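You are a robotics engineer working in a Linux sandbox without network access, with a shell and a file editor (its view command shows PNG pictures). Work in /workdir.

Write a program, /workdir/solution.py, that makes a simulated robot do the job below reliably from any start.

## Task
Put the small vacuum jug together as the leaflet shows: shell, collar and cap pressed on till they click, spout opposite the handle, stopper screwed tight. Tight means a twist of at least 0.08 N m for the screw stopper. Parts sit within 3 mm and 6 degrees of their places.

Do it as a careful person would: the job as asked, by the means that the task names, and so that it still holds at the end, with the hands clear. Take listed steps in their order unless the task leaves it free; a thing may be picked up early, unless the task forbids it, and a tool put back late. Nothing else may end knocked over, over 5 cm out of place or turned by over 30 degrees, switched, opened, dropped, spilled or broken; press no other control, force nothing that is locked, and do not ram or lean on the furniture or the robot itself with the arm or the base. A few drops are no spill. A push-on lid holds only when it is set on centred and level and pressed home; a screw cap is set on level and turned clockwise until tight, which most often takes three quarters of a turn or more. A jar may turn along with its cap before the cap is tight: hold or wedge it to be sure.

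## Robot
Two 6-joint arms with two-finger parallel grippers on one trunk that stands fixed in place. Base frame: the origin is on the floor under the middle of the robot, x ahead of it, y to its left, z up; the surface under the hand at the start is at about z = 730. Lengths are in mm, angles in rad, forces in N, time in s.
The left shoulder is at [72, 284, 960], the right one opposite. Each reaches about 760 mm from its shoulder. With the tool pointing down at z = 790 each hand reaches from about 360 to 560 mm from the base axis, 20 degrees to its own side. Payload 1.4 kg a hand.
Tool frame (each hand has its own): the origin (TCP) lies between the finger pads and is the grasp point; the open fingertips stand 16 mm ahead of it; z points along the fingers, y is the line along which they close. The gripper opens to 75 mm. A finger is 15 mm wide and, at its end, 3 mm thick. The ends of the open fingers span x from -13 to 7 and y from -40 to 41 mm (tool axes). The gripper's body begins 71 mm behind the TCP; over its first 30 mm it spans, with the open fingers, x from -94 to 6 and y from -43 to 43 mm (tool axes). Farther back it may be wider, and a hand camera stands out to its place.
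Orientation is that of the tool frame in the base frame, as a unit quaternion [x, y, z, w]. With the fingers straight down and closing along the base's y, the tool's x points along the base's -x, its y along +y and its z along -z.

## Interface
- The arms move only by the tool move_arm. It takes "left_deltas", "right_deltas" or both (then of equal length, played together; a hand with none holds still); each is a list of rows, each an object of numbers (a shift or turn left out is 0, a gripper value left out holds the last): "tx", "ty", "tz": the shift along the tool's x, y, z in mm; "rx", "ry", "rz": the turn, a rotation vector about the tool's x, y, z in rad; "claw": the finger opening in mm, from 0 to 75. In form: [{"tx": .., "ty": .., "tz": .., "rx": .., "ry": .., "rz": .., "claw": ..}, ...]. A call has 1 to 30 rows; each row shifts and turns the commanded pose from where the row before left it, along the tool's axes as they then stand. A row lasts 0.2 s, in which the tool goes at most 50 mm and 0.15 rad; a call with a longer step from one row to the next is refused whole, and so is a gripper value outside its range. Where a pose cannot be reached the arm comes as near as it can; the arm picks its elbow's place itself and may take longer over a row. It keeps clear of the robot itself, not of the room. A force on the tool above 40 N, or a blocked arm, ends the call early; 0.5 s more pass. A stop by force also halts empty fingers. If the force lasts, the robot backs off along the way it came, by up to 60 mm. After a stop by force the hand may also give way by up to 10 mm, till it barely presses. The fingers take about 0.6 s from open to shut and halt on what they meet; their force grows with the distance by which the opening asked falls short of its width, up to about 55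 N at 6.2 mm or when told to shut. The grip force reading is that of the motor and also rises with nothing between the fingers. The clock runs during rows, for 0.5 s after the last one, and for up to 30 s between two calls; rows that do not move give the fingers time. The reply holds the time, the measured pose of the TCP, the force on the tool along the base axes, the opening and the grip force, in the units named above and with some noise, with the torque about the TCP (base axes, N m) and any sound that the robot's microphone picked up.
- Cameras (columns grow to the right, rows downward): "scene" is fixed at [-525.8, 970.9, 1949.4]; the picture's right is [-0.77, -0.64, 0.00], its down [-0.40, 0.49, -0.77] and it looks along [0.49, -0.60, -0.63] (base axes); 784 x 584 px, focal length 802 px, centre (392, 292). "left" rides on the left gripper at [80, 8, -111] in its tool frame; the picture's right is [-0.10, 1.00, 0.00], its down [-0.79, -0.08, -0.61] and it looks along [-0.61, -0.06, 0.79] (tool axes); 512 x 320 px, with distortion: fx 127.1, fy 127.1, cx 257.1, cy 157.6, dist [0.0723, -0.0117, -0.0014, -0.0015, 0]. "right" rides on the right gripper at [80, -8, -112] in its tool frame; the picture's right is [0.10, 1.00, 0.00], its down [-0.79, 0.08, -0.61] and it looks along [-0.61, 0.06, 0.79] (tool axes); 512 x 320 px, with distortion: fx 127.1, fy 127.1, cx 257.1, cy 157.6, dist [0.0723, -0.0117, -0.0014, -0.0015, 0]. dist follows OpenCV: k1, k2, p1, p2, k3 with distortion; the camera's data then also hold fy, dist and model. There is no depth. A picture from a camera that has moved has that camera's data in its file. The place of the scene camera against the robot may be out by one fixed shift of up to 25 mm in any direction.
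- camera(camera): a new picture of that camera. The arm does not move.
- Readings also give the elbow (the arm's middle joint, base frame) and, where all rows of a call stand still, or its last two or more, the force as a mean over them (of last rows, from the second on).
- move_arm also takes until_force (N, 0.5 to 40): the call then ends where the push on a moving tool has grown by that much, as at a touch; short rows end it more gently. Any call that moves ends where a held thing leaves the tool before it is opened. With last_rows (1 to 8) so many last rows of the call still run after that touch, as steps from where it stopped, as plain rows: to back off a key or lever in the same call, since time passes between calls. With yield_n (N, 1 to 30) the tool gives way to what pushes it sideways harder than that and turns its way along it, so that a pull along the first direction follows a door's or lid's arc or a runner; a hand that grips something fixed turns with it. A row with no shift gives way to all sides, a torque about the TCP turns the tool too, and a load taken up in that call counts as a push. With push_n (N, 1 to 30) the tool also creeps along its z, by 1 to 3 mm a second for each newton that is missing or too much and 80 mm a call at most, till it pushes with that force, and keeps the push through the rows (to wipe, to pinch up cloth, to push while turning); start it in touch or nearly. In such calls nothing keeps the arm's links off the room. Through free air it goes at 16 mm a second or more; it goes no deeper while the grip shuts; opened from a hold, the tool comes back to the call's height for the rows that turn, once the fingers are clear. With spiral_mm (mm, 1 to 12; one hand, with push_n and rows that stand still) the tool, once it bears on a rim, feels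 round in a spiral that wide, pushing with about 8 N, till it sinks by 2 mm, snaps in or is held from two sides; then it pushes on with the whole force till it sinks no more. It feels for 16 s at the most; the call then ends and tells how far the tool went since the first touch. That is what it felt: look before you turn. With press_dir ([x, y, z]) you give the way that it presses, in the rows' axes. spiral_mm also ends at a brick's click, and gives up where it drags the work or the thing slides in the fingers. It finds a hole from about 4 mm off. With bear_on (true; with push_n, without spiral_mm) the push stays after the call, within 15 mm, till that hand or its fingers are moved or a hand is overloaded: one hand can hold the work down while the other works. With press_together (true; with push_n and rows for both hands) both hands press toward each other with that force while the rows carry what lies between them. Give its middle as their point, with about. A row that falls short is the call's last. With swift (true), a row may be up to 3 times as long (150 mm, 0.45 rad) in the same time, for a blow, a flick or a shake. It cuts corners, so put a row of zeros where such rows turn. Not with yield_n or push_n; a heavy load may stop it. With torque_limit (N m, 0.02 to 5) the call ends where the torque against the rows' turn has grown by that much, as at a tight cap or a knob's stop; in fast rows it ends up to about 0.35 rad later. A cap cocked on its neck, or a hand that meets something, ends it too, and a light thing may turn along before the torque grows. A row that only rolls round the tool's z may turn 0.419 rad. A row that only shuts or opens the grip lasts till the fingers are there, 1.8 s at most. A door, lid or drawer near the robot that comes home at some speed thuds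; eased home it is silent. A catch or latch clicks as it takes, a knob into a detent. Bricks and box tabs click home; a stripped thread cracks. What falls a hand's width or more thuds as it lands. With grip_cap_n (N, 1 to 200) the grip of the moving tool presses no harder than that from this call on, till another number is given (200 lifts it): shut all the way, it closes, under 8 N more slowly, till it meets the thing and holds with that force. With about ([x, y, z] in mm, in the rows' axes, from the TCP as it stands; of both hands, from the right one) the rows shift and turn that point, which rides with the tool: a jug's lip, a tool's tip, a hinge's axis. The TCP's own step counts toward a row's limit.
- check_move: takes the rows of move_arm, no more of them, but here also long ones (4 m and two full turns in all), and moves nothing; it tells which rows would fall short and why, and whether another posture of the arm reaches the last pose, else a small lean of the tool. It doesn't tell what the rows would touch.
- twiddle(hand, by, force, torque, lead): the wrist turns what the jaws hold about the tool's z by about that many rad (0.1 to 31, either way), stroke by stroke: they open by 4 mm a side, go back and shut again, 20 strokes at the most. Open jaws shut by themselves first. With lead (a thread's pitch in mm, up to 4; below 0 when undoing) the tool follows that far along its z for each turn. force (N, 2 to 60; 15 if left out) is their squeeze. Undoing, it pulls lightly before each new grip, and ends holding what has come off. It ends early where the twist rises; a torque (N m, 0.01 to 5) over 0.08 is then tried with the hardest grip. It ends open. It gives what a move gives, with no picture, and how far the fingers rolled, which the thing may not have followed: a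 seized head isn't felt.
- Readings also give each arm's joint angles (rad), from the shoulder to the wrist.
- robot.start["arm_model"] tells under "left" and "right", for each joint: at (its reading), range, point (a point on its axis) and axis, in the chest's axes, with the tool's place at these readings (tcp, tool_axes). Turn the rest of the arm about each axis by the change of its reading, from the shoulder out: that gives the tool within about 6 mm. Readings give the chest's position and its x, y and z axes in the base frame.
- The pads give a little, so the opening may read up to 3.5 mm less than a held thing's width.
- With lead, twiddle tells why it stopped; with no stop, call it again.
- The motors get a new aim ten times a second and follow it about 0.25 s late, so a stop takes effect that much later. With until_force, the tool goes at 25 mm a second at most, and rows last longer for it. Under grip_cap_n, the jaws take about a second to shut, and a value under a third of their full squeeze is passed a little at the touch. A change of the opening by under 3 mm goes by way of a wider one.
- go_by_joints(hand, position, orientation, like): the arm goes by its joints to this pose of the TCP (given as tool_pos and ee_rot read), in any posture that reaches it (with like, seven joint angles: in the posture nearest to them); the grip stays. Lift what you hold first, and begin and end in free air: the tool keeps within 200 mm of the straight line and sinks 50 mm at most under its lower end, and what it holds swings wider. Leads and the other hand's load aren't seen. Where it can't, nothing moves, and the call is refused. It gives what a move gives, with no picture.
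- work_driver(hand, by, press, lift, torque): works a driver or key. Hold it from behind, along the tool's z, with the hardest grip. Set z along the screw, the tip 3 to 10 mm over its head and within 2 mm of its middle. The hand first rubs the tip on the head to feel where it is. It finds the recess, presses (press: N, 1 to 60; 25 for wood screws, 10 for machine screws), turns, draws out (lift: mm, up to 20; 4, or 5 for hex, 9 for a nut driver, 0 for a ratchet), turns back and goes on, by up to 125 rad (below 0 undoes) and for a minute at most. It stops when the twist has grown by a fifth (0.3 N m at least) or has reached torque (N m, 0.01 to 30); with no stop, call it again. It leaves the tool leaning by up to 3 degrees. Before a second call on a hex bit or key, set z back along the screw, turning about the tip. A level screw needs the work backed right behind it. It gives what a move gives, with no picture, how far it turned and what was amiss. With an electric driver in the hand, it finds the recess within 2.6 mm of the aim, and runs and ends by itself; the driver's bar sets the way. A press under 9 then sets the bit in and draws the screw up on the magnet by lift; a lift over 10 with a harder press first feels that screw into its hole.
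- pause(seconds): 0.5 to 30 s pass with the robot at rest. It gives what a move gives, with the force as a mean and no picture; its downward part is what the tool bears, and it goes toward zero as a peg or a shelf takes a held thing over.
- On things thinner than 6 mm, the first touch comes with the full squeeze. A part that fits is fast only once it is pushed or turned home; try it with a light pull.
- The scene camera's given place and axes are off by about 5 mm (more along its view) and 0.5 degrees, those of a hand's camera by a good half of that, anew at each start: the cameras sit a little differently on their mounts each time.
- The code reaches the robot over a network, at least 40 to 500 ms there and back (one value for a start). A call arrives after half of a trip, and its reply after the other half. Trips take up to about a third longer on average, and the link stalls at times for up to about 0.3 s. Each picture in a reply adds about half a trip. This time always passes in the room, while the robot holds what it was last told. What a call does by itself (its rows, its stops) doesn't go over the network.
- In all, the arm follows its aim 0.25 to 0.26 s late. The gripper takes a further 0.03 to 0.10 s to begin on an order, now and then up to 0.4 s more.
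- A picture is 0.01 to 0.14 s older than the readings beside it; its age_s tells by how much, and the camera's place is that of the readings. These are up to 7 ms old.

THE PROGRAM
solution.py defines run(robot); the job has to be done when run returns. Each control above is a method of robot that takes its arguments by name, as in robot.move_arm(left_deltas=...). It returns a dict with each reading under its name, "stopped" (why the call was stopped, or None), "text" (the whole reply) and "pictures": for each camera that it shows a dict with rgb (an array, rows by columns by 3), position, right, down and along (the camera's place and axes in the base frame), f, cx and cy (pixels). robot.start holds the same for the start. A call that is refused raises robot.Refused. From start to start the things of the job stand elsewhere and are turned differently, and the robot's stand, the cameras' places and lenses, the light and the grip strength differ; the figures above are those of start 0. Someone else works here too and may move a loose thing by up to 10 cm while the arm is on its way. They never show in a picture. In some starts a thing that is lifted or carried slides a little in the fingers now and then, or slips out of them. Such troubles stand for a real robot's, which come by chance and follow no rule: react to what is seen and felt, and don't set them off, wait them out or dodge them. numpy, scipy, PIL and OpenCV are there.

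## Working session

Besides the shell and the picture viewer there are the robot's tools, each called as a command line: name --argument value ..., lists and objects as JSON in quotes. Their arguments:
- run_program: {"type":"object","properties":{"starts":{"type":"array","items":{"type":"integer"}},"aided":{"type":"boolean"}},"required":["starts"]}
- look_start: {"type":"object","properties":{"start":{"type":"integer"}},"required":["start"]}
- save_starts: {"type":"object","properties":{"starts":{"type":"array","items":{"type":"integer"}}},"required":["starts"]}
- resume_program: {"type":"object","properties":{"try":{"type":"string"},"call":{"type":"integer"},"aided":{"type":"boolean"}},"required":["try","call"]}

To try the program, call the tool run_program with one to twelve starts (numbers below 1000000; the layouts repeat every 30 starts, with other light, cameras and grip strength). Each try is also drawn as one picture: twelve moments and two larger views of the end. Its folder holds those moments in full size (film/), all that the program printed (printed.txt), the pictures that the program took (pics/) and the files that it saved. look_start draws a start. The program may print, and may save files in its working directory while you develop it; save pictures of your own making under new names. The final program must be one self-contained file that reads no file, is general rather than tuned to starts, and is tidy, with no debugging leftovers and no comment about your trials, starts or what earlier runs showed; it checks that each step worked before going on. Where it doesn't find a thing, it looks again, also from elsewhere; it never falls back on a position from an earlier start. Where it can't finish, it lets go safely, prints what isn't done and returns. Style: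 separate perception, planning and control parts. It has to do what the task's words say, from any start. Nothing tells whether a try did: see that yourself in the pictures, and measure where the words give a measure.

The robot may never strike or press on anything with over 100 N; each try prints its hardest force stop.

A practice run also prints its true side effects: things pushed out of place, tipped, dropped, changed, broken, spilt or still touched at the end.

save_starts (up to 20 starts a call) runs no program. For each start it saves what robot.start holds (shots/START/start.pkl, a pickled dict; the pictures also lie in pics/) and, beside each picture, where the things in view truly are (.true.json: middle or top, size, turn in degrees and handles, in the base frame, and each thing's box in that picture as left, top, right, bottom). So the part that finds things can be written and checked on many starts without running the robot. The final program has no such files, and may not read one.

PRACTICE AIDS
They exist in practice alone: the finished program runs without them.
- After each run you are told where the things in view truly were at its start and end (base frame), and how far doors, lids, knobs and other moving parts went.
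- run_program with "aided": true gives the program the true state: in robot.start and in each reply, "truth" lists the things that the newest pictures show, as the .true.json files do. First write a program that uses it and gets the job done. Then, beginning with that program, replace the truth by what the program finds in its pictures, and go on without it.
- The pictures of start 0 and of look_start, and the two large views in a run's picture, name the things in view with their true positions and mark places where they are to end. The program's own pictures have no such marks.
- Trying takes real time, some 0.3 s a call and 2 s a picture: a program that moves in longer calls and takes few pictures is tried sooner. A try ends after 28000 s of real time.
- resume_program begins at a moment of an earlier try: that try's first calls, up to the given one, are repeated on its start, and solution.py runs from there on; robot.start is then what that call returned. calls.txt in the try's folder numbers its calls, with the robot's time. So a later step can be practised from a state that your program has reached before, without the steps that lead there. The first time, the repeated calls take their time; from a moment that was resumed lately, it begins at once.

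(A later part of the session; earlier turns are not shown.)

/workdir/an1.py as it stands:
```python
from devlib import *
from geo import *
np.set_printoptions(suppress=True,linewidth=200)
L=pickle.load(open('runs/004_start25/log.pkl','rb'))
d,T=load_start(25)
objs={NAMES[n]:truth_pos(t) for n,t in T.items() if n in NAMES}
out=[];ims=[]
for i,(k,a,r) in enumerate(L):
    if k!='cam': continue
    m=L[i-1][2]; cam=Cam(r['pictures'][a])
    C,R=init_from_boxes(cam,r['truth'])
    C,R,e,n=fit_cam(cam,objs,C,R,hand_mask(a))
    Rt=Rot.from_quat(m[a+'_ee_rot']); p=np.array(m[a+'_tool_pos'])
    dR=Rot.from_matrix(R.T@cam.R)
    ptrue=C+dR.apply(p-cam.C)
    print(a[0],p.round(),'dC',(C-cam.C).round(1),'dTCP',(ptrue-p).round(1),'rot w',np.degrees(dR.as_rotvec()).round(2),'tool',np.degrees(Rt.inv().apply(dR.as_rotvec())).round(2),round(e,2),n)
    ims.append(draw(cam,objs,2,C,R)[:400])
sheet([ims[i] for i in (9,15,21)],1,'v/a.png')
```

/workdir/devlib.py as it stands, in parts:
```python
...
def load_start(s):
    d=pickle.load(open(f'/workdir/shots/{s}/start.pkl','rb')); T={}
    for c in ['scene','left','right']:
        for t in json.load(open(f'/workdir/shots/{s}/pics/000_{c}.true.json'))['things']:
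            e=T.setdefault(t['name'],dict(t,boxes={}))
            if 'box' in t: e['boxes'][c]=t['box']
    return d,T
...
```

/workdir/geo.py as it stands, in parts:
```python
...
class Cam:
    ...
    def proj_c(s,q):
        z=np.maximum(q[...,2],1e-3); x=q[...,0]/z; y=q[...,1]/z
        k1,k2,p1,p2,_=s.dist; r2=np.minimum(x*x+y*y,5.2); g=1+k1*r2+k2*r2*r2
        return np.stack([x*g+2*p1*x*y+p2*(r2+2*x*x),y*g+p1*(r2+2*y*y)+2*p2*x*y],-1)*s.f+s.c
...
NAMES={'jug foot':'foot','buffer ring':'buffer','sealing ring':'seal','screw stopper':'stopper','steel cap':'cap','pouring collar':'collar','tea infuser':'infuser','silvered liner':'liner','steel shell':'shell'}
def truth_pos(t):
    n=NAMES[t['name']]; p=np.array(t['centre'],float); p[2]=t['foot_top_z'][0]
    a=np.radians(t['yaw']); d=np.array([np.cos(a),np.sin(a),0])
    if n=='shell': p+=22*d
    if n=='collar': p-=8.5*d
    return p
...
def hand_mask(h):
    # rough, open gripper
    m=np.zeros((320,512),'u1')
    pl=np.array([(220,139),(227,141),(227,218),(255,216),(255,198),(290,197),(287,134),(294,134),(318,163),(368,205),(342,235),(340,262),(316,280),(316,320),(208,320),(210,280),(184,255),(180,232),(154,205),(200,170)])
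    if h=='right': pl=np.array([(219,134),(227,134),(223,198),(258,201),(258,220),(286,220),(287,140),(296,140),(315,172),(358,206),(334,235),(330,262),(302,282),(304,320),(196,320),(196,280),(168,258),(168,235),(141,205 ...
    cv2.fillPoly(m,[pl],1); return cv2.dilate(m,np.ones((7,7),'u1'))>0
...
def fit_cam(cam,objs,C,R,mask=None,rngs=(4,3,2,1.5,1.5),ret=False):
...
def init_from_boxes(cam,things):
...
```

View /workdir/v/a.png

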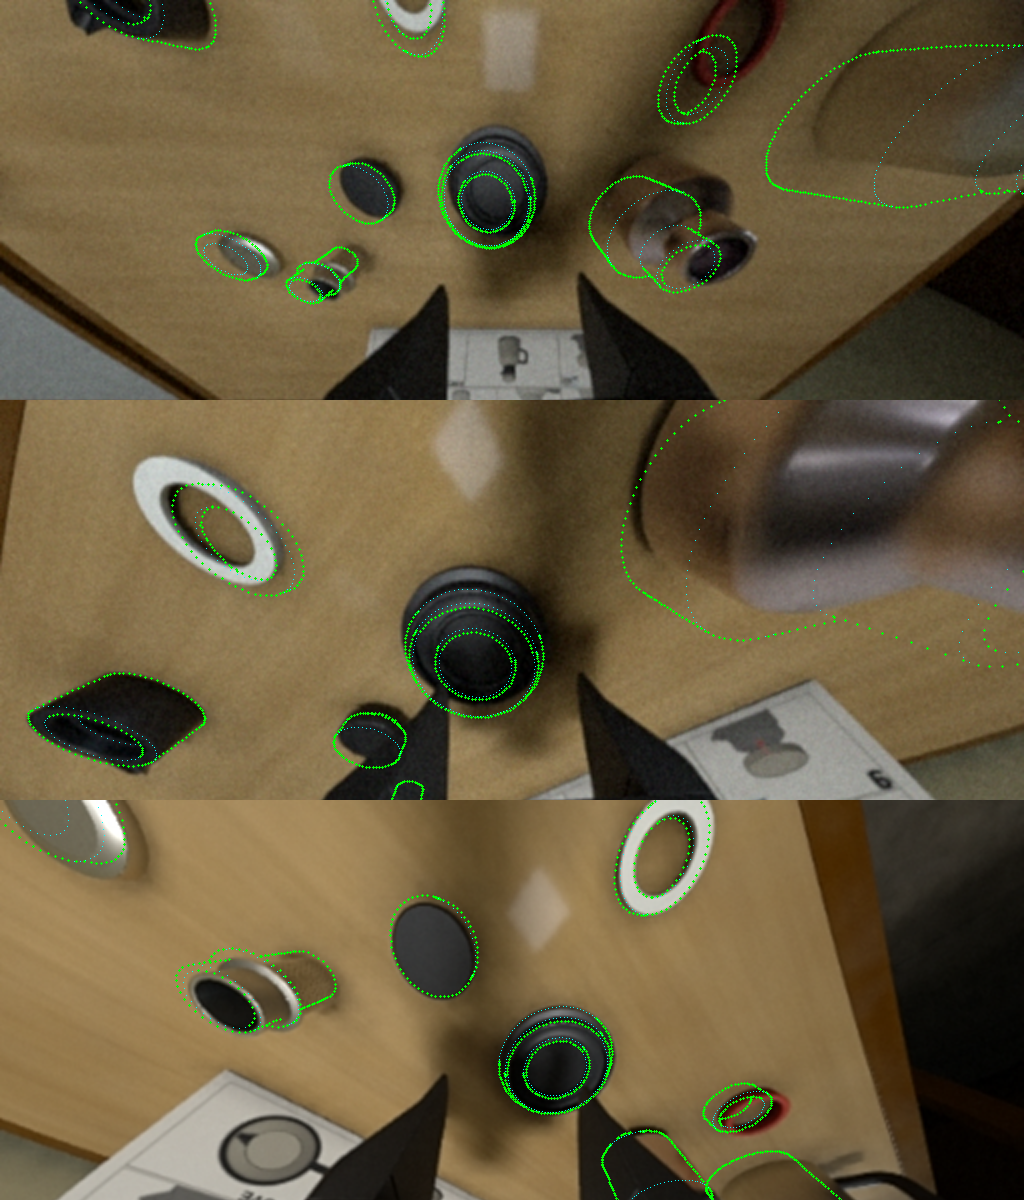

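```bash
cd /workdir; cat >> geo.py <<'E'
def class_maps(cam):
    I=cv2.GaussianBlur(cam.rgb.astype('f4'),(0,0),1.0)+4; L=np.log(I)
    a=L[...,0]-L[...,1]; b=L[...,1]-L[...,2]; v=L.mean(2)
    s=(a>0.08)&(a<0.45)&(b>0.25)&(v>3.7); 
    a0,b0,v0=[np.median(x[s]) for x in (a,b,v)]
    neutral=np.clip((a0+b0-(a+b)-.15)/.2,0,1)
    return dict(black=neutral*np.clip((v0-v)/.3,0,1),white=neutral*np.clip((v-v0+.1)/.3,0,1),red=np.clip((a-a0-.2)/.2,0,1),metal=neutral)
def coarse(cam,objs,pivot,mask):
    M=class_maps(cam); pts=[]
    for n,k,r,z,ro in [('foot','black',42,20,62),('stopper','black',18,27,36),('collar','black',24,41,40),('buffer','red',24,16,34),('seal','white',21,10,32),('cap','metal',20,14,37),('infuser','black',8,80,22),('liner','black',11,150,26)]:
        if n not in objs: continue
        a=np.linspace(0,6.283,16,endpoint=False); u=np.stack([np.cos(a),np.sin(a),0*a],1)
        pts.append((k,objs[n]+r*u+[0,0,z],objs[n]+ro*u+[0,0,z*.7]))
    def score(rv,dt):
        Q=Rot.from_rotvec(rv).as_matrix()  # n,3,3
        s=0
        for k,A,B in pts:
            for P,w in ((A,1),(B,-.6)):
                q=(np.einsum('nji,npj->npi',Q,(P-pivot)[None]-dt[:,None])+pivot-cam.C)@cam.R.T
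                uv=np.round(cam.proj_c(q)).astype(int); ok=(uv>=0).all(-1)&(uv[...,0]<512)&(uv[...,1]<320)
                u,v=np.clip(uv[...,0],0,511),np.clip(uv[...,1],0,319)
                s=s+w*(M[k][v,u]*ok*~mask[v,u]).mean(1)
        return s
    rng=np.random.default_rng(0); m=np.zeros(6); sd=np.r_[[.06]*3,[6]*3]
    for it in range(6):
        x=m+sd*rng.standard_normal((3000 if it==0 else 800,6)); s=score(x[:,:3],x[:,3:]); e=x[np.argsort(-s)[:25]]; m=e.mean(0); sd=e.std(0)*1.2
    Q=Rot.from_rotvec(m[:3]).as_matrix()
    return pivot+m[3:]+Q@(cam.C-pivot),cam.R@Q.T
E
python3 - <<'E'
s=open('/workdir/an1.py').read()
s=s.replace("C,R=init_from_boxes(cam,r['truth'])","C,R=coarse(cam,objs,np.array(m[a+'_tool_pos']),hand_mask(a))").replace("for i in (9,15,21)","for i in (9,21)")
open('/workdir/an1.py','w').write(s)
E
rm v/a.png; python3 an1.py
```

```text
r [ 298. -448. 1001.] dC [ 2.6 -1.2 -4.8] dTCP [ 1.7  0.9 -5.8] rot w [ 1.93  0.27 -1.23] tool [-1.7   0.94  1.24] 0.41 251
l [378. 100. 952.] dC [-6.5 -8.4 -8.2] dTCP [  2.  -13.4  -0.2] rot w [-0.66 -5.52 -2.78] tool [-1.18 -5.44  2.77] 0.33 393
l [398.  99. 953.] dC [-5.5 -7.4 -8.6] dTCP [  2.6 -12.4  -0.9] rot w [-0.68 -5.33 -2.77] tool [-1.09 -5.27  2.76] 0.29 414
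l [400.  98. 954.] dC [-5.1 -7.1 -8.6] dTCP [  2.8 -12.2  -0.9] rot w [-0.71 -5.28 -2.77] tool [-1.04 -5.22  2.77] 0.38 419
l [402.  99. 954.] dC [-5.4 -7.  -8.6] dTCP [  2.7 -11.9  -0.9] rot w [-0.62 -5.33 -2.76] tool [-1.15 -5.24  2.75] 0.31 427
l [403.  99. 954.] dC [-5.6 -7.1 -8.4] dTCP [  2.6 -12.   -0.7] rot w [-0.59 -5.33 -2.75] tool [-1.16 -5.24  2.74] 0.32 436
l [403.  99. 954.] dC [-5.4 -6.7 -8.6] dTCP [  2.7 -11.7  -0.8] rot w [-0.67 -5.35 -2.77] tool [-1.1  -5.28  2.76] 0.3 442
l [401.  99. 953.] dC [-5.  -7.  -8.3] dTCP [  3.2 -11.7  -0.7] rot w [-0.59 -5.31 -2.65] tool [-1.18 -5.21  2.64] 0.34 434
l [397.  51. 952.] dC [-6.6 -9.4 -7.6] dTCP [  1.  -14.6  -0. ] rot w [-0.94 -5.39 -2.83] tool [-1.75 -5.17  2.86] 0.34 346
l [398.  52. 941.] dC [ -8.1  -3.8 -12.1] dTCP [ 1.5 -9.8 -4.9] rot w [-0.91 -4.95 -2.93] tool [ 1.67 -4.78  2.88] 0.34 469
l [398.  53. 941.] dC [-16.8  -3.   -8.3] dTCP [-3.7 -7.6 -3.3] rot w [-0.75 -5.37 -2.99] tool [ 4.56 -2.99  2.94] 0.27 456
l [400.  54. 948.] dC [ -1.5 -14.3  -8.2] dTCP [  3.5 -18.4  -4.1] rot w [-1.56 -4.56 -2.63] tool [-3.69 -3.11  2.62] 0.27 333
l [397.  51. 943.] dC [ -5.  -11.8  -1. ] dTCP [ -0.6 -16.    8.3] rot w [-0.04 -5.61 -2.52] tool [-1.85 -4.85  3.31] 0.35 331
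l [447.  60. 942.] dC [ -5.7 -12.4   6.2] dTCP [ -4.  -14.4  16.6] rot w [ 1.09 -6.04 -1.34] tool [-2.21 -4.72  3.51] 0.36 176
l [401.  57. 850.] dC [-7.4 -5.2 -6.8] dTCP [ 2.1 -9.6  1.7] rot w [-0.7  -6.29 -2.5 ] tool [-2.49 -5.83  2.46] 0.34 330
l [403.  56. 818.] dC [-9.5 -3.7 -1.8] dTCP [ 1.4 -6.9  7.2] rot w [-0.08 -7.   -2.43] tool [-3.37 -6.15  2.4 ] 0.41 287
l [399.  56. 941.] dC [-2.4 -8.  -8.6] dTCP [  4.9 -12.7  -2. ] rot w [-0.76 -4.98 -2.75] tool [-1.85 -4.74  2.65] 0.39 350
l [325. 446. 977.] dC [-12.3   8.   -3. ] dTCP [-3.4 12.6  5.2] rot w [ 4.12 -3.99 -2.29] tool [-1.41 -5.57  2.26] 0.37 226
r [ 397. -298.  954.] dC [-0.8  0.6 -0.5] dTCP [-1.   0.4 -0.7] rot w [ 0.54  0.18 -0.92] tool [-0.54  0.17  0.92] 0.37 354
r [ 407. -299.  858.] dC [ 4.8  0.5 -2.5] dTCP [ 2.9  1.1 -3.8] rot w [ 0.85  1.03 -0.78] tool [-0.85  1.02  0.79] 0.43 308
r [ 400. -143.  851.] dC [ 6.5  1.  -1.6] dTCP [ 4.6 -1.8 -3.8] rot w [-0.88  1.29 -0.86] tool [0.38 1.51 0.86] 0.26 467
r [397. -24. 855.] dC [ 7.1  1.5 -2.4] dTCP [ 5.5 -3.  -5.5] rot w [-1.84  1.27 -0.9 ] tool [0.62 2.15 0.9 ] 0.33 582
r [401. -22. 934.] dC [ 6.3  3.1 -3.1] dTCP [ 5.  -1.3 -6.1] rot w [-1.76  1.13 -0.94] tool [0.67 1.99 0.92] 0.3 494
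r [399. -29. 921.] dC [4.  3.1 0.6] dTCP [ 3.4 -0.7 -5.3] rot w [-2.38  1.5  -0.73] tool [1.11 2.68 0.21] 0.38 414
r [ 302. -197.  872.] dC [ 6.8 -4.4 -4.7] dTCP [ 4.9 -4.7 -6.1] rot w [ 0.34  1.03 -0.7 ] tool [-0.36  1.03  0.7 ] 0.39 438
```

View /workdir/v/a.png

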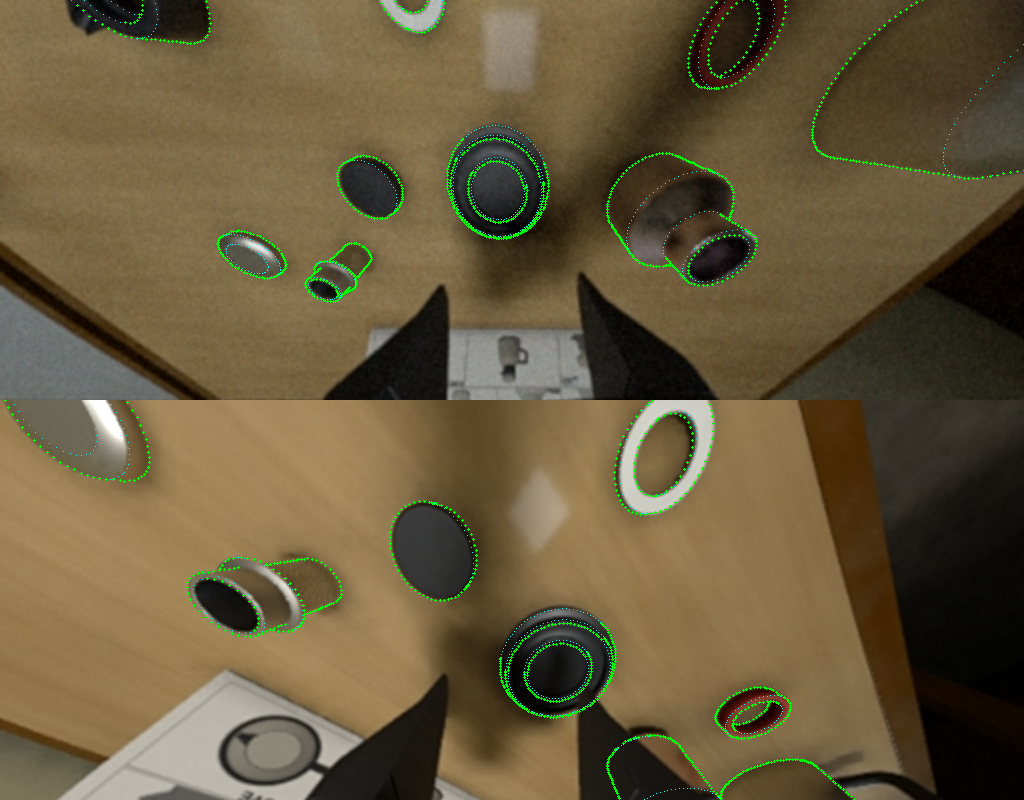

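```bash
cd /workdir; cat >> geo.py <<'E'
class Kin:
    J=[0,1,3,4,5,6]
    def __init__(s,m,chest=(0,0,960.)):
        s.at=np.array(m['at'])[s.J]; s.pt=np.array(m['point'])[s.J]+chest; a=np.array(m['axis'])[s.J]; s.ax=a/np.linalg.norm(a,axis=1)[:,None]
        s.tcp=np.array(m['tcp'])+chest; u,_,v=np.linalg.svd(np.array(m['tool_axes']).T); s.R0=u@v; s.lim=np.array(m['range'])[s.J]
    def fk(s,q,full=False):
        R=np.eye(3);t=np.zeros(3);P=[];A=[]
        Q=Rot.from_rotvec(s.ax*(q-s.at)[:,None]).as_matrix()
        for i in range(6):
            P.append(R@s.pt[i]+t);A.append(R@s.ax[i])
            t=t+R@(s.pt[i]-Q[i]@s.pt[i]); R=R@Q[i]
        if full: return R@s.tcp+t,R@s.R0,np.array(P),np.array(A)
        return R@s.tcp+t,R@s.R0
E
cat > an2.py <<'E'
from devlib import *
from geo import *
import sys,os
np.set_printoptions(suppress=True,linewidth=200)
def get(run,start):
    f=f'{run}/fit.pkl'
    if os.path.exists(f): return pickle.load(open(f,'rb'))
    L=pickle.load(open(run+'/log.pkl','rb')); d,T=load_start(start)
    objs={NAMES[n]:truth_pos(t) for n,t in T.items() if n in NAMES}; out=[]
    for i,(k,a,r) in enumerate(L):
        if k=='move': m=r
        if k!='cam': continue
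        cam=Cam(r['pictures'][a]); p=np.array(m[a+'_tool_pos'])
        C,R=coarse(cam,objs,p,hand_mask(a)); C,R,e,n=fit_cam(cam,objs,C,R,hand_mask(a))
        out.append(dict(h=a,q=np.array(m[a+'_joint angles'])[Kin.J],p=p,Rt=Rot.from_quat(m[a+'_ee_rot']).as_matrix(),C0=cam.C,R0=cam.R,C=C,R=R,e=e,n=n,F=m[a+'_ft_force'],T=m[a+'_ft_torque'],i=i))
    pickle.dump((L[0][2]['arm_model'],out),open(f,'wb')); return L[0][2]['arm_model'],out
if __name__=='__main__':
  am,out=get(sys.argv[1],int(sys.argv[2]))
  for h in ('left','right'):
    K=Kin(am[h]); D=[o for o in out if o['h']==h]
    for o in D:
        p,R=K.fk(o['q']); o['cm']=o['Rt'].T@(o['C0']-o['p']); o['Rm']=o['R0']@o['Rt']
    print('fk-reading',np.array([K.fk(o['q'])[0]-o['p'] for o in D]).std(0).round(2),np.array([K.fk(o['q'])[0]-o['p'] for o in D]).mean(0).round(2),'mount',np.mean([o['cm'] for o in D],0).round(2),np.std([o['cm'] for o in D],0).round(2))
    def pred(x,o):
        p0,R0,P,A=K.fk(o['q'],True)
        p,R=K.fk(o['q']+x[:6]); dR=R@R0.T; p=o['p']+p-p0; R=dR@o['Rt']
        return p+R@(o['cm']+x[6:9]), o['Rm']@Rot.from_rotvec(x[9:12]).as_matrix()@R.T
    def res(x,raw=False):
        r=[]
        for o in D:
            C,R=pred(x,o); r.append(np.r_[C-o['C'],np.degrees(Rot.from_matrix(R.T@o['R']).as_rotvec())*5])
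        if raw: return np.array(r)
        return np.r_[np.concatenate(r),x[6:9]/3,x[9:12]/.005]
    x=least_squares(res,np.zeros(12),loss='soft_l1').x
    print(h,'offs',np.degrees(x[:6]).round(2),x[6:9].round(1),np.degrees(x[9:]).round(2))
    for o,r in zip(D,res(x,True)): print(o['q'],r[:3].round(1),(r[3:]/5).round(2),o['n'])
E
python3 an2.py runs/004_start25 25
```

```text
fk-reading [0.28 0.2  0.32] [0.05 0.02 0.13] mount [  79.96    7.77 -110.99] [0.21 0.21 0.26]
left offs [ 2.58 -4.17  5.8  -6.52  2.26 -0.34] [-2.9  2.3  3. ] [ 0.02 -0.    0.04]
[0.539 0.579 1.185 1.367 1.576 0.204] [ 0.3  3.5 -2.2] [0.   0.17 0.02] 393
[0.518 0.661 1.047 1.421 1.576 0.182] [ 0.3  0.9 -0.4] [ 0.13 -0.03  0.02] 414
[0.518 0.672 1.026 1.429 1.576 0.18 ] [ 0.1  0.4 -0.1] [ 0.16 -0.09  0.03] 419
[0.515 0.684 1.005 1.438 1.576 0.175] [0.4 0.1 0. ] [ 0.09 -0.04  0.02] 427
[0.513 0.684 1.005 1.438 1.576 0.175] [ 0.6  0.2 -0.1] [ 0.08 -0.04  0.01] 436
[0.513 0.684 1.007 1.436 1.576 0.175] [ 0.5 -0.2  0. ] [ 0.15 -0.02  0.03] 442
[0.515 0.681 1.018 1.435 1.576 0.175] [-0.   0.2 -0.4] [ 0.07 -0.06 -0.11] 434
[0.623 0.813 0.789 1.522 1.573 0.117] [2.4 0.5 1.3] [-0.17  0.12  0.08] 346
[0.564 0.785 0.89  1.489 1.573 0.73 ] [-1.1 -1.5  4.1] [ 0.1  -0.37  0.11] 469
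[0.529 0.642 1.131 1.395 1.573 1.395] [ 0.5 -1.   2.1] [0.12 0.04 0.16] 456
[ 0.679  0.801  0.833  1.511  1.573 -0.52 ] [-2.1  0.8  6.1] [ 0.14 -0.66 -0.14] 333
[0.637 0.436 1.431 0.948 1.6   0.099] [-0.4  5.6 -6.2] [-1.2   0.42  0.43] 331
[0.56  0.284 1.747 0.436 1.593 0.044] [-0.1  5.3 -9.2] [-2.17  0.94 -0.07] 176
[0.614 0.815 1.192 1.121 1.585 0.093] [ 1.2 -2.2  0.7] [-0.31  1.01 -0.27] 330
[0.614 0.864 1.237 1.028 1.585 0.094] [ 3.2 -3.8 -3.5] [-0.91  1.74 -0.38] 287
[0.618 0.845 0.787 1.527 1.583 0.098] [-1.8 -1.   2.3] [-0.32 -0.29 -0.08] 350
[-0.504  0.272  1.522  1.333  1.581  0.044] [ 11.1 -13.7 -12. ] [ 0.2   0.74 -0.43] 226
fk-reading [0.34 0.26 0.29] [ 0.01 -0.17 -0.14] mount [  80.38   -8.09 -112.01] [0.28 0.12 0.31]
right offs [-0.71 -0.71  0.99  0.85 -0.37  0.2 ] [-10.8   1.7   5.7] [ 0.12 -0.05  0.02]
[-0.525  0.185  1.539  1.405  1.578 -0.166] [1.9 0.5 0.5] [-0.91  0.52  0.35] 251
[ 0.003  0.426  1.41   1.306  1.567 -0.005] [ 5.8 -1.3 -2.9] [-0.04  1.    0.03] 354
[ 0.002  0.527  1.649  0.953  1.567 -0.005] [ 0.  -1.3 -0.4] [-0.36  0.15 -0.11] 308
[0.422 0.628 1.51  0.986 1.564 0.059] [-1.  -0.4 -0.9] [ 0.85 -0.03 -0.04] 467
[ 0.686  0.894  1.037  1.199  1.567 -0.005] [-1.4  0.7  0.4] [ 1.48 -0.06 -0.01] 582
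[ 0.682  0.909  0.688  1.504  1.567 -0.012] [-0.2 -0.5  1.3] [1.41 0.09 0.05] 494
[ 0.675  0.351  1.679  0.613  1.567 -0.019] [ 0.9 -0.7  0.1] [ 2.06 -0.27  0.07] 414
[0.349 0.211 2.033 0.899 1.571 0.339] [-1.   2.8  0.9] [-0.26  0.2  -0.19] 438
```

```bash
cd /workdir; cat >> geo.py <<'E'
    def prep(s):
        s.ref=np.array([0,0,np.pi/2,np.pi/2,np.pi/2,0]); p,R,P,A=s.fk(s.ref,True)
        W=P[5]+A[5]*((P[4]-P[5])@A[5]); s.w=R.T@(W-p); s.Rref=R; s.base=P[0]
        s.sg=np.round([A[0,2],A[1,1],A[2,1],A[3,1],A[4,0],A[5,2]]); c=lambda v:complex(v[2],v[0])
        s.L=[c(P[1]-P[0]),c(P[2]-P[1]),c(P[3]-P[2]),c(W-P[3])]; s.dbg=(A,R)
        return s
    def ik(s,p,R):
        W=p+R@s.w-s.base; a1=np.arctan2(W[1],W[0])
        ph,d5,d6=Rot.from_matrix(Rot.from_euler('z',-a1).as_matrix()@R@s.Rref.T).as_euler('YXZ')
        t=complex(W[2],np.hypot(W[0],W[1]))-s.L[0]-s.L[3]*np.exp(1j*ph); a,b,d=abs(s.L[1]),abs(s.L[2]),abs(t)
        if d>=a+b or d<=abs(a-b): return None
        u=np.angle(t)-np.arccos((a*a+d*d-b*b)/(2*a*d)); e2=u-np.angle(s.L[1]); e3=np.angle((t-a*np.exp(1j*u))/s.L[2])
        return s.ref+s.sg*np.array([a1,e2,e3-e2,ph-e3,d5,d6])
E
python3 -c "
from devlib import *
from geo import *
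np.set_printoptions(suppress=True,precision=3,linewidth=200)
d,T=load_start(25)
for h in ('left','right'):
    K=Kin(d['arm_model'][h]).prep(); print(K.dbg,K.w,K.L,K.sg)
    for i in range(3):
        q=K.ref*[1,1,1,.6,1,1]+np.random.randn(6)*.4; print(q,K.ik(*K.fk(q))-q)
"
```

```text
(array([[ 0.,  0., -1.],
       [-0.,  1.,  0.],
       [-0.,  1.,  0.],
       [-0.,  1.,  0.],
       [ 1.,  0., -0.],
       [ 0., -0.,  1.]]), array([[-1., -0., -0.],
       [-0.,  1.,  0.],
       [ 0.,  0., -1.]])) [ -44.074    0.084 -166.35 ] [(40.89999999999998+20.02497596983713j), (264.0070212524147-0.007165144054141592j), (59.92639247221223+245.05977962295748j), (-73.91481383490304-0.04057437041609546j)] [-1.  1.  1.  1.  1.  1.]
[ 0.739 -0.366  1.19   0.835  1.82  -0.582] [-0. -0. -0.  0. -0. -0.]
[0.172 0.399 1.307 0.692 1.647 0.208] [-0. -0.  0. -0. -0. -0.]
[-0.108  0.298  1.549  1.409  1.426  0.134] [-0.  0.  0. -0.  0. -0.]
(array([[ 0.,  0.,  1.],
       [-0.,  1.,  0.],
       [-0.,  1., -0.],
       [-0.,  1., -0.],
       [-1., -0.,  0.],
       [-0., -0., -1.]]), array([[-1., -0., -0.],
       [-0.,  1., -0.],
       [ 0., -0., -1.]])) [ -44.003    0.074 -166.344] [(40.89999999999998+20.056842224278128j), (263.95709610096947-0.08617387995788306j), (60.0105889085562+245.06599343922454j), (-73.99515700799748-0.005683350896390493j)] [ 1.  1.  1.  1. -1. -1.]
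[-0.144  0.207  1.123  1.45   1.302 -0.831] [ 0.  0. -0.  0. -0.  0.]
[-0.099 -0.105  1.876  1.449  1.402 -0.083] [ 0.  0. -0.  0. -0.  0.]
[ 0.899 -0.234  2.126  0.854  1.15  -0.36 ] [ 0. -0. -0.  0. -0.  0.]
```

```bash
cd /workdir; cat > solution.py <<'E'
import sys; sys.path.insert(0,'/workdir')
import numpy as np, pickle, time, os
from geo import Kin
from scipy.spatial.transform import Rotation as Rot
LOG=[]
def pose(r,h): return np.array(r[h+'_tool_pos']), Rot.from_quat(r[h+'_ee_rot'])
def rows_to(p0,R0,p1,R1,step=40,ang=0.12):
    rv=(R0.inv()*R1).as_rotvec()
    n=int(max(1,np.ceil(np.linalg.norm(p1-p0)/step),np.ceil(np.linalg.norm(rv)/ang)))
    out=[];R=R0
    for i in range(n):
        t=R.inv().apply((p1-p0)/n); r=rv/n
        out.append(dict(tx=float(t[0]),ty=float(t[1]),tz=float(t[2]),rx=float(r[0]),ry=float(r[1]),rz=float(r[2])))
        R=R*Rot.from_rotvec(r)
    return out
DOWN=Rot.from_quat([0,1,0,0])
def run(robot):
    t0=time.time(); print(os.getcwd(),os.cpu_count(),t0)
    s=robot.start; LOG.append(('start',None,s))
    cmd={h:pose(s,h) for h in ('left','right')}
    K={h:Kin(s['arm_model'][h]).prep() for h in cmd}
    def ok(h,p,R):
        p0,R0=cmd[h]; rv=(R0.inv()*R).as_rotvec()
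        for u in np.linspace(.1,1,10):
            q=K[h].ik(p0+u*(p-p0),(R0*Rot.from_rotvec(u*rv)).as_matrix())
            if q is None or (q<K[h].lim[:,0]+.06).any() or (q>K[h].lim[:,1]-.06).any() or q[2]<.5: return False
        return True
    def go(h,p,R,pic=True):
        p=np.array(p,float)
        r=robot.move_arm(**{h+'_deltas':rows_to(*cmd[h],p,R)+[{}]*2})
        cmd[h]=(p,R)
        if 'reach' in r['text'] or r['stopped']: print(r['stopped'],[l for l in r['text'].split('\n') if 'reach' in l]); cmd[h]=pose(r,h)
        LOG.append(('move',(h,p,R.as_quat()),r))
        if pic: LOG.append(('cam',h,robot.camera(camera=h)))
    def ori(yaw,pitch=0,roll=0,spin=0): return Rot.from_euler('ZYXZ',[yaw,-pitch,roll,spin],degrees=True)*DOWN
    rng=np.random.default_rng(1)
    for h,o,sg in (('left','right',1),('right','left',-1)):
        go(o,[250,-520*sg,1000],ori(-45*sg,10),False)
        n=0
        while n<36:
            p=np.array([rng.uniform(230,520),sg*rng.uniform(-80,400),rng.uniform(930,1030)])
            if rng.random()<.5 and cmd[h][0][1]<30 and p[1]<30: p[2]=rng.uniform(850,920)
            if cmd[h][0][2]<925 and p[1]>30: continue
            az=np.degrees(np.arctan2(p[1]-300*sg,p[0]-60))
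            R=ori(az,rng.uniform(-15,30),rng.uniform(-15,15),rng.uniform(-70,70))
            look=R.apply([-.61,0,.79]); c=p+R.apply([80,0,-111]); g=c+look*(730-c[2])/look[2]
            if look[2]>-.4 or abs(g[0]-420)>200 or abs(g[1]-0)>280 or not ok(h,p,R): continue
            go(h,p,R); n+=1
        p=cmd[h][0].copy(); p[2]=980; go(h,[330,120*sg,960],ori(-30*sg,10),False)
    pickle.dump(LOG,open('log.pkl','wb')); print(time.time()-t0)
E
```

```text
(no output)
```

run_program --starts '[25,55,85]'

```text
start 25: the program crashed; ended at 0 s after 0 calls; force stops 0; side effects: none; picture: runs/005_start25/film.png
truly, at the start (base frame, mm): jug foot middle [397.0, 23.0, 741.0], turned -19.0 degrees; buffer ring middle [291.0, 209.0, 738.0], turned 169.0 degrees; silvered liner middle [401.0, 181.0, 805.0], turned -159.0 degrees; sealing ring middle [264.0, -37.0, 735.0], turned -10.0 degrees; tea infuser middle [485.0, -164.0, 770.0], turned 4.0 degrees; steel shell middle [296.0, 363.0, 804.0], turned 5.0 degrees; pouring collar middle [280.0, -226.0, 750.0], turned -54.0 degrees; screw stopper middle [399.0, -108.0, 743.0], turned 64.0 degrees; steel cap middle [490.0, -289.0, 737.0], turned 38.0 degrees; leaflet middle [712.0, 19.0, 863.0], turned -89.0 degrees
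truly, at the end (base frame, mm): jug foot middle [397.0, 23.0, 741.0], turned -19.0 degrees; buffer ring middle [291.0, 209.0, 738.0], turned 169.0 degrees; silvered liner middle [401.0, 181.0, 805.0], turned -159.0 degrees; sealing ring middle [264.0, -37.0, 735.0], turned -10.0 degrees; tea infuser middle [485.0, -164.0, 770.0], turned 4.0 degrees; steel shell middle [296.0, 363.0, 804.0], turned 5.0 degrees; pouring collar middle [280.0, -226.0, 750.0], turned -54.0 degrees; screw stopper middle [399.0, -108.0, 743.0], turned 64.0 degrees; steel cap middle [490.0, -289.0, 737.0], turned 38.0 degrees; leaflet middle [712.0, 19.0, 863.0], turned -89.0 degrees
/workdir/runs/005_start25 2 1798006852.859806
Traceback (most recent call last):
  File "solution.py", line 38, in run
    go(o,[250,-520*sg,1000],ori(-45*sg,10),False)
                            ~~~^^^^^^^^^^^
  File "solution.py", line 35, in ori
    def ori(yaw,pitch=0,roll=0,spin=0): return Rot.from_euler('ZYXZ',[yaw,-pitch,roll,spin],degrees=True)*DOWN
                                               ~~~~~~~~~~~~~~^^^^^^^^^^^^^^^^^^^^^^^^^^^^^^^^^^^^^^^^^^^^
  File "scipy/spatial/transform/_rotation.pyx", line 1413, in scipy.spatial.transform._rotation.Rotation.from_euler
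ValueError: Expected axis specification to be a non-empty string of upto 3 characters, got ZYXZ

start 55: the program crashed; ended at 0 s after 0 calls; force stops 0; side effects: none; picture: runs/005_start55/film.png
truly, at the start (base frame, mm): jug foot middle [397.0, 23.0, 741.0], turned -19.0 degrees; buffer ring middle [291.0, 209.0, 738.0], turned 169.0 degrees; silvered liner middle [401.0, 181.0, 805.0], turned -159.0 degrees; sealing ring middle [264.0, -37.0, 735.0], turned -10.0 degrees; tea infuser middle [485.0, -164.0, 770.0], turned 4.0 degrees; steel shell middle [296.0, 363.0, 804.0], turned 5.0 degrees; pouring collar middle [280.0, -226.0, 750.0], turned -54.0 degrees; screw stopper middle [399.0, -108.0, 743.0], turned 64.0 degrees; steel cap middle [490.0, -289.0, 737.0], turned 38.0 degrees; leaflet middle [712.0, 19.0, 863.0], turned -89.0 degrees
truly, at the end (base frame, mm): jug foot middle [397.0, 23.0, 741.0], turned -19.0 degrees; buffer ring middle [291.0, 209.0, 738.0], turned 169.0 degrees; silvered liner middle [401.0, 181.0, 805.0], turned -159.0 degrees; sealing ring middle [264.0, -37.0, 735.0], turned -10.0 degrees; tea infuser middle [485.0, -164.0, 770.0], turned 4.0 degrees; steel shell middle [296.0, 363.0, 804.0], turned 5.0 degrees; pouring collar middle [280.0, -226.0, 750.0], turned -54.0 degrees; screw stopper middle [399.0, -108.0, 743.0], turned 64.0 degrees; steel cap middle [490.0, -289.0, 737.0], turned 38.0 degrees; leaflet middle [712.0, 19.0, 863.0], turned -89.0 degrees
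/workdir/runs/005_start55 2 1798006855.1101897
Traceback (most recent call last):
  File "solution.py", line 38, in run
    go(o,[250,-520*sg,1000],ori(-45*sg,10),False)
                            ~~~^^^^^^^^^^^
  File "solution.py", line 35, in ori
    def ori(yaw,pitch=0,roll=0,spin=0): return Rot.from_euler('ZYXZ',[yaw,-pitch,roll,spin],degrees=True)*DOWN
                                               ~~~~~~~~~~~~~~^^^^^^^^^^^^^^^^^^^^^^^^^^^^^^^^^^^^^^^^^^^^
  File "scipy/spatial/transform/_rotation.pyx", line 1413, in scipy.spatial.transform._rotation.Rotation.from_euler
ValueError: Expected axis specification to be a non-empty string of upto 3 characters, got ZYXZ

start 85: the program crashed; ended at 0 s after 0 calls; force stops 0; side effects: none; picture: runs/005_start85/film.png
truly, at the start (base frame, mm): jug foot middle [397.0, 23.0, 741.0], turned -19.0 degrees; buffer ring middle [291.0, 209.0, 738.0], turned 169.0 degrees; silvered liner middle [401.0, 181.0, 805.0], turned -159.0 degrees; sealing ring middle [264.0, -37.0, 735.0], turned -10.0 degrees; tea infuser middle [485.0, -164.0, 770.0], turned 4.0 degrees; steel shell middle [296.0, 363.0, 804.0], turned 5.0 degrees; pouring collar middle [280.0, -226.0, 750.0], turned -54.0 degrees; screw stopper middle [399.0, -108.0, 743.0], turned 64.0 degrees; steel cap middle [490.0, -289.0, 737.0], turned 38.0 degrees; leaflet middle [712.0, 19.0, 863.0], turned -89.0 degrees
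truly, at the end (base frame, mm): jug foot middle [397.0, 23.0, 741.0], turned -19.0 degrees; buffer ring middle [291.0, 209.0, 738.0], turned 169.0 degrees; silvered liner middle [401.0, 181.0, 805.0], turned -159.0 degrees; sealing ring middle [264.0, -37.0, 735.0], turned -10.0 degrees; tea infuser middle [485.0, -164.0, 770.0], turned 4.0 degrees; steel shell middle [296.0, 363.0, 804.0], turned 5.0 degrees; pouring collar middle [280.0, -226.0, 750.0], turned -54.0 degrees; screw stopper middle [399.0, -108.0, 743.0], turned 64.0 degrees; steel cap middle [490.0, -289.0, 737.0], turned 38.0 degrees; leaflet middle [712.0, 19.0, 863.0], turned -89.0 degrees
/workdir/runs/005_start85 2 1798006855.2096734
Traceback (most recent call last):
  File "solution.py", line 38, in run
    go(o,[250,-520*sg,1000],ori(-45*sg,10),False)
                            ~~~^^^^^^^^^^^
  File "solution.py", line 35, in ori
    def ori(yaw,pitch=0,roll=0,spin=0): return Rot.from_euler('ZYXZ',[yaw,-pitch,roll,spin],degrees=True)*DOWN
                                               ~~~~~~~~~~~~~~^^^^^^^^^^^^^^^^^^^^^^^^^^^^^^^^^^^^^^^^^^^^
  File "scipy/spatial/transform/_rotation.pyx", line 1413, in scipy.spatial.transform._rotation.Rotation.from_euler
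ValueError: Expected axis specification to be a non-empty string of upto 3 characters, got ZYXZ
```

```bash
cd /workdir; python3 - <<'E'
s=open('solution.py').read()
s=s.replace("Rot.from_euler('ZYXZ',[yaw,-pitch,roll,spin],degrees=True)*DOWN","Rot.from_euler('ZYX',[yaw,-pitch,roll],degrees=True)*Rot.from_euler('z',spin,degrees=True)*DOWN")
open('solution.py','w').write(s)
E
```

```text
(no output)
```

run_program --starts '[25,55,85]' --aided true

```text
start 25: the program ran to its end; ended at 271 s after 148 calls; force stops 0; side effects: none; picture: runs/006_start25/film.png
truly, at the start (base frame, mm): jug foot middle [397.0, 23.0, 741.0], turned -19.0 degrees; buffer ring middle [291.0, 209.0, 738.0], turned 169.0 degrees; silvered liner middle [401.0, 181.0, 805.0], turned -159.0 degrees; sealing ring middle [264.0, -37.0, 735.0], turned -10.0 degrees; tea infuser middle [485.0, -164.0, 770.0], turned 4.0 degrees; steel shell middle [296.0, 363.0, 804.0], turned 5.0 degrees; pouring collar middle [280.0, -226.0, 750.0], turned -54.0 degrees; screw stopper middle [399.0, -108.0, 743.0], turned 64.0 degrees; steel cap middle [490.0, -289.0, 737.0], turned 38.0 degrees; leaflet middle [712.0, 19.0, 863.0], turned -89.0 degrees
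truly, at the end (base frame, mm): jug foot middle [397.0, 23.0, 741.0], turned -19.0 degrees; buffer ring middle [291.0, 209.0, 738.0], turned 169.0 degrees; silvered liner middle [401.0, 181.0, 805.0], turned -159.0 degrees; sealing ring middle [264.0, -37.0, 735.0], turned -10.0 degrees; tea infuser middle [485.0, -164.0, 770.0], turned 4.0 degrees; steel shell middle [296.0, 363.0, 804.0], turned 5.0 degrees; pouring collar middle [280.0, -226.0, 750.0], turned -54.0 degrees; screw stopper middle [399.0, -108.0, 743.0], turned 64.0 degrees; steel cap middle [490.0, -289.0, 737.0], turned 38.0 degrees; leaflet middle [712.0, 19.0, 863.0], turned -89.0 degrees
/workdir/runs/006_start25 2 1798006899.6635063
215.47981524467468

start 55: the program ran to its end; ended at 261 s after 148 calls; force stops 0; side effects: none; picture: runs/006_start55/film.png
truly, at the start (base frame, mm): jug foot middle [397.0, 23.0, 741.0], turned -19.0 degrees; buffer ring middle [291.0, 209.0, 738.0], turned 169.0 degrees; silvered liner middle [401.0, 181.0, 805.0], turned -159.0 degrees; sealing ring middle [264.0, -37.0, 735.0], turned -10.0 degrees; tea infuser middle [485.0, -164.0, 770.0], turned 4.0 degrees; steel shell middle [296.0, 363.0, 804.0], turned 5.0 degrees; pouring collar middle [280.0, -226.0, 750.0], turned -54.0 degrees; screw stopper middle [399.0, -108.0, 743.0], turned 64.0 degrees; steel cap middle [490.0, -289.0, 737.0], turned 38.0 degrees; leaflet middle [712.0, 19.0, 863.0], turned -89.0 degrees
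truly, at the end (base frame, mm): jug foot middle [397.0, 23.0, 741.0], turned -19.0 degrees; buffer ring middle [291.0, 209.0, 738.0], turned 169.0 degrees; silvered liner middle [286.0, 83.0, 770.0], turned 131.0 degrees; sealing ring middle [264.0, -37.0, 735.0], turned -10.0 degrees; tea infuser middle [485.0, -164.0, 770.0], turned 4.0 degrees; steel shell middle [296.0, 363.0, 804.0], turned 5.0 degrees; pouring collar middle [280.0, -226.0, 750.0], turned -54.0 degrees; screw stopper middle [399.0, -108.0, 743.0], turned 64.0 degrees; steel cap middle [490.0, -289.0, 737.0], turned 38.0 degrees; leaflet middle [712.0, 19.0, 863.0], turned -89.0 degrees
/workdir/runs/006_start55 2 1798006899.9674165
211.68179965019226

start 85: the program ran to its end; ended at 240 s after 148 calls; force stops 0; side effects: none; picture: runs/006_start85/film.png
truly, at the start (base frame, mm): jug foot middle [397.0, 23.0, 741.0], turned -19.0 degrees; buffer ring middle [291.0, 209.0, 738.0], turned 169.0 degrees; silvered liner middle [401.0, 181.0, 805.0], turned -159.0 degrees; sealing ring middle [264.0, -37.0, 735.0], turned -10.0 degrees; tea infuser middle [485.0, -164.0, 770.0], turned 4.0 degrees; steel shell middle [296.0, 363.0, 804.0], turned 5.0 degrees; pouring collar middle [280.0, -226.0, 750.0], turned -54.0 degrees; screw stopper middle [399.0, -108.0, 743.0], turned 64.0 degrees; steel cap middle [490.0, -289.0, 737.0], turned 38.0 degrees; leaflet middle [712.0, 19.0, 863.0], turned -89.0 degrees
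truly, at the end (base frame, mm): jug foot middle [397.0, 23.0, 741.0], turned -19.0 degrees; buffer ring middle [291.0, 209.0, 738.0], turned 169.0 degrees; silvered liner middle [401.0, 181.0, 805.0], turned -159.0 degrees; sealing ring middle [264.0, -37.0, 735.0], turned -10.0 degrees; tea infuser middle [485.0, -164.0, 770.0], turned 4.0 degrees; steel shell middle [296.0, 363.0, 804.0], turned 5.0 degrees; pouring collar middle [280.0, -226.0, 750.0], turned -54.0 degrees; screw stopper middle [399.0, -108.0, 743.0], turned 64.0 degrees; steel cap middle [490.0, -289.0, 737.0], turned 38.0 degrees; leaflet middle [712.0, 19.0, 863.0], turned -89.0 degrees
/workdir/runs/006_start85 2 1798006900.0046506
197.5146622657776
```

```bash
cd /workdir; python3 - <<'E'
s=open('an2.py').read()
s=s.replace("        cam=Cam(r['pictures'][a]);","        for t in r.get('truth',[]):\n            if t['tilt']>2 and NAMES.get(t['name']) in objs: del objs[NAMES[t['name']]]\n        cam=Cam(r['pictures'][a]);")
open('an2.py','w').write(s)
E
cat > an3.py <<'E'
from an2 import *
def basis(K,o,prev,terms):
    """columns: camera-pose twist (dC, rot) per parameter"""
    p,R,P,A=K.fk(o['q'],True); C=o['C0']; q=o['q']; cols=[];names=[]
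    tw=lambda a,pt:np.r_[np.cross(a,C-pt),a]
    J=[tw(A[i],P[i]) for i in range(6)]
    def add(n,c): names.append(n); cols.append(c)
    masses=[(P[1]/2+P[2]/2,1.5,1),(P[2]/2+P[3]/2,1.0,2),(P[4],.45,3),(P[5],.4,4),(p+R@[-44,0,-100],.7,5)]
    tau=[sum(np.cross(c-P[i],[0,0,-9.81*m])@A[i] for c,m,k in masses if k>=i)/1000 for i in range(6)]
    for i in range(6):
        if 'off' in terms: add(f'o{i}',J[i])
        if 'gain' in terms: add(f'g{i}',J[i]*(q[i]-K.ref[i]))
        if 'sin' in terms: add(f's{i}',J[i]*np.sin(q[i]));add(f'c{i}',J[i]*np.cos(q[i]))
        if 'flex' in terms and i in(1,2,3,4): add(f'f{i}',J[i]*tau[i])
        if 'back' in terms: add(f'b{i}',J[i]*np.sign(q[i]-prev[i]))
        if 'gsign' in terms and i in (3,4,5): add(f'gs{i}',J[i]*np.tanh(tau[i]/.1))
    if 'mount' in terms:
        for i in range(3): add(f'mt{i}',np.r_[R[:,i],0,0,0]/57.3); add(f'mr{i}',np.r_[0,0,0,R[:,i]])
    if 'base' in terms:
        for i in range(3): add(f'bt{i}',np.r_[np.eye(3)[i],0,0,0]/57.3); add(f'br{i}',tw(np.eye(3)[i],P[0]))
    return names,np.array(cols).T/57.3
if __name__=='__main__':
 for st in (25,55,85):
  am,out=get(f'runs/006_start{st}',25)
  for h in ('left','right'):
    K=Kin(am[h]).prep(); D=[o for o in out if o['h']==h]
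    W=np.array([1,1,1,250,250,250.])
    for terms in ['off mount','off mount base','off mount flex','off mount base flex','off mount base flex back','off mount base flex gain','off mount base flex gsign','off mount base flex sin back gsign']:
        B=[];Y=[]
        for a,o in zip(D,D[1:]):
            if o['n']<150: continue
            n,b=basis(K,o,a['q'],terms.split()); B.append(b*W[:,None]); Y.append(np.r_[o['C']-o['C0'],Rot.from_matrix(o['R'].T@o['R0']).as_rotvec()]*W)
        B=np.array(B);Y=np.array(Y);w=np.ones(len(Y))
        for it in range(8):
            M=(B*w[:,None,None]).reshape(-1,len(n)); x=np.linalg.solve(M.T@M+np.eye(len(n))*.05,M.T@(Y*w[:,None]).ravel()); r=Y-B@x; e=np.linalg.norm(r,axis=1); w=1/np.sqrt(1+(e/np.median(e))**2)
        print(st,h[0],len(Y),terms.ljust(36),'pos',np.median(np.linalg.norm(r[:,:3],axis=1)).round(2),'rot',np.median(np.linalg.norm(r[:,3:],axis=1)/250*57.3).round(2))
E
python3 an3.py
```

```text
25 l 35 off mount                            pos 8.52 rot 1.04
25 l 35 off mount base                       pos 6.19 rot 0.86
25 l 35 off mount flex                       pos 7.83 rot 1.09
25 l 35 off mount base flex                  pos 5.58 rot 0.77
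25 l 35 off mount base flex back             pos 5.1 rot 0.69
25 l 35 off mount base flex gain             pos 5.23 rot 0.85
25 l 35 off mount base flex gsign            pos 5.66 rot 0.75
25 l 35 off mount base flex sin back gsign   pos 4.9 rot 0.78
25 r 34 off mount                            pos 4.57 rot 0.8
25 r 34 off mount base                       pos 4.87 rot 0.7
25 r 34 off mount flex                       pos 4.31 rot 0.7
25 r 34 off mount base flex                  pos 4.26 rot 0.59
25 r 34 off mount base flex back             pos 3.94 rot 0.62
25 r 34 off mount base flex gain             pos 3.81 rot 0.64
25 r 34 off mount base flex gsign            pos 4.26 rot 0.58
25 r 34 off mount base flex sin back gsign   pos 3.31 rot 0.62
55 l 35 off mount                            pos 9.51 rot 0.94
55 l 35 off mount base                       pos 6.58 rot 0.85
55 l 35 off mount flex                       pos 8.27 rot 1.12
55 l 35 off mount base flex                  pos 5.84 rot 0.79
55 l 35 off mount base flex back             pos 5.45 rot 0.71
55 l 35 off mount base flex gain             pos 4.91 rot 0.8
55 l 35 off mount base flex gsign            pos 5.62 rot 0.82
55 l 35 off mount base flex sin back gsign   pos 4.86 rot 0.76
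55 r 34 off mount                            pos 5.08 rot 0.96
55 r 34 off mount base                       pos 5.08 rot 0.87
55 r 34 off mount flex                       pos 4.63 rot 0.93
55 r 34 off mount base flex                  pos 5.03 rot 0.86
55 r 34 off mount base flex back             pos 4.58 rot 0.78
55 r 34 off mount base flex gain             pos 4.53 rot 0.88
55 r 34 off mount base flex gsign            pos 5.01 rot 0.85
55 r 34 off mount base flex sin back gsign   pos 3.98 rot 0.71
85 l 35 off mount                            pos 7.94 rot 0.85
85 l 35 off mount base                       pos 5.19 rot 0.74
85 l 35 off mount flex                       pos 6.72 rot 0.87
85 l 35 off mount base flex                  pos 5.05 rot 0.78
85 l 35 off mount base flex back             pos 5.01 rot 0.64
85 l 35 off mount base flex gain             pos 4.44 rot 0.72
85 l 35 off mount base flex gsign            pos 5.08 rot 0.67
85 l 35 off mount base flex sin back gsign   pos 4.39 rot 0.66
85 r 34 off mount                            pos 4.09 rot 0.64
85 r 34 off mount base                       pos 4.09 rot 0.55
85 r 34 off mount flex                       pos 3.83 rot 0.66
85 r 34 off mount base flex                  pos 3.81 rot 0.59
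85 r 34 off mount base flex back             pos 3.58 rot 0.59
85 r 34 off mount base flex gain             pos 3.37 rot 0.57
85 r 34 off mount base flex gsign            pos 3.72 rot 0.58
85 r 34 off mount base flex sin back gsign   pos 3.37 rot 0.53
```

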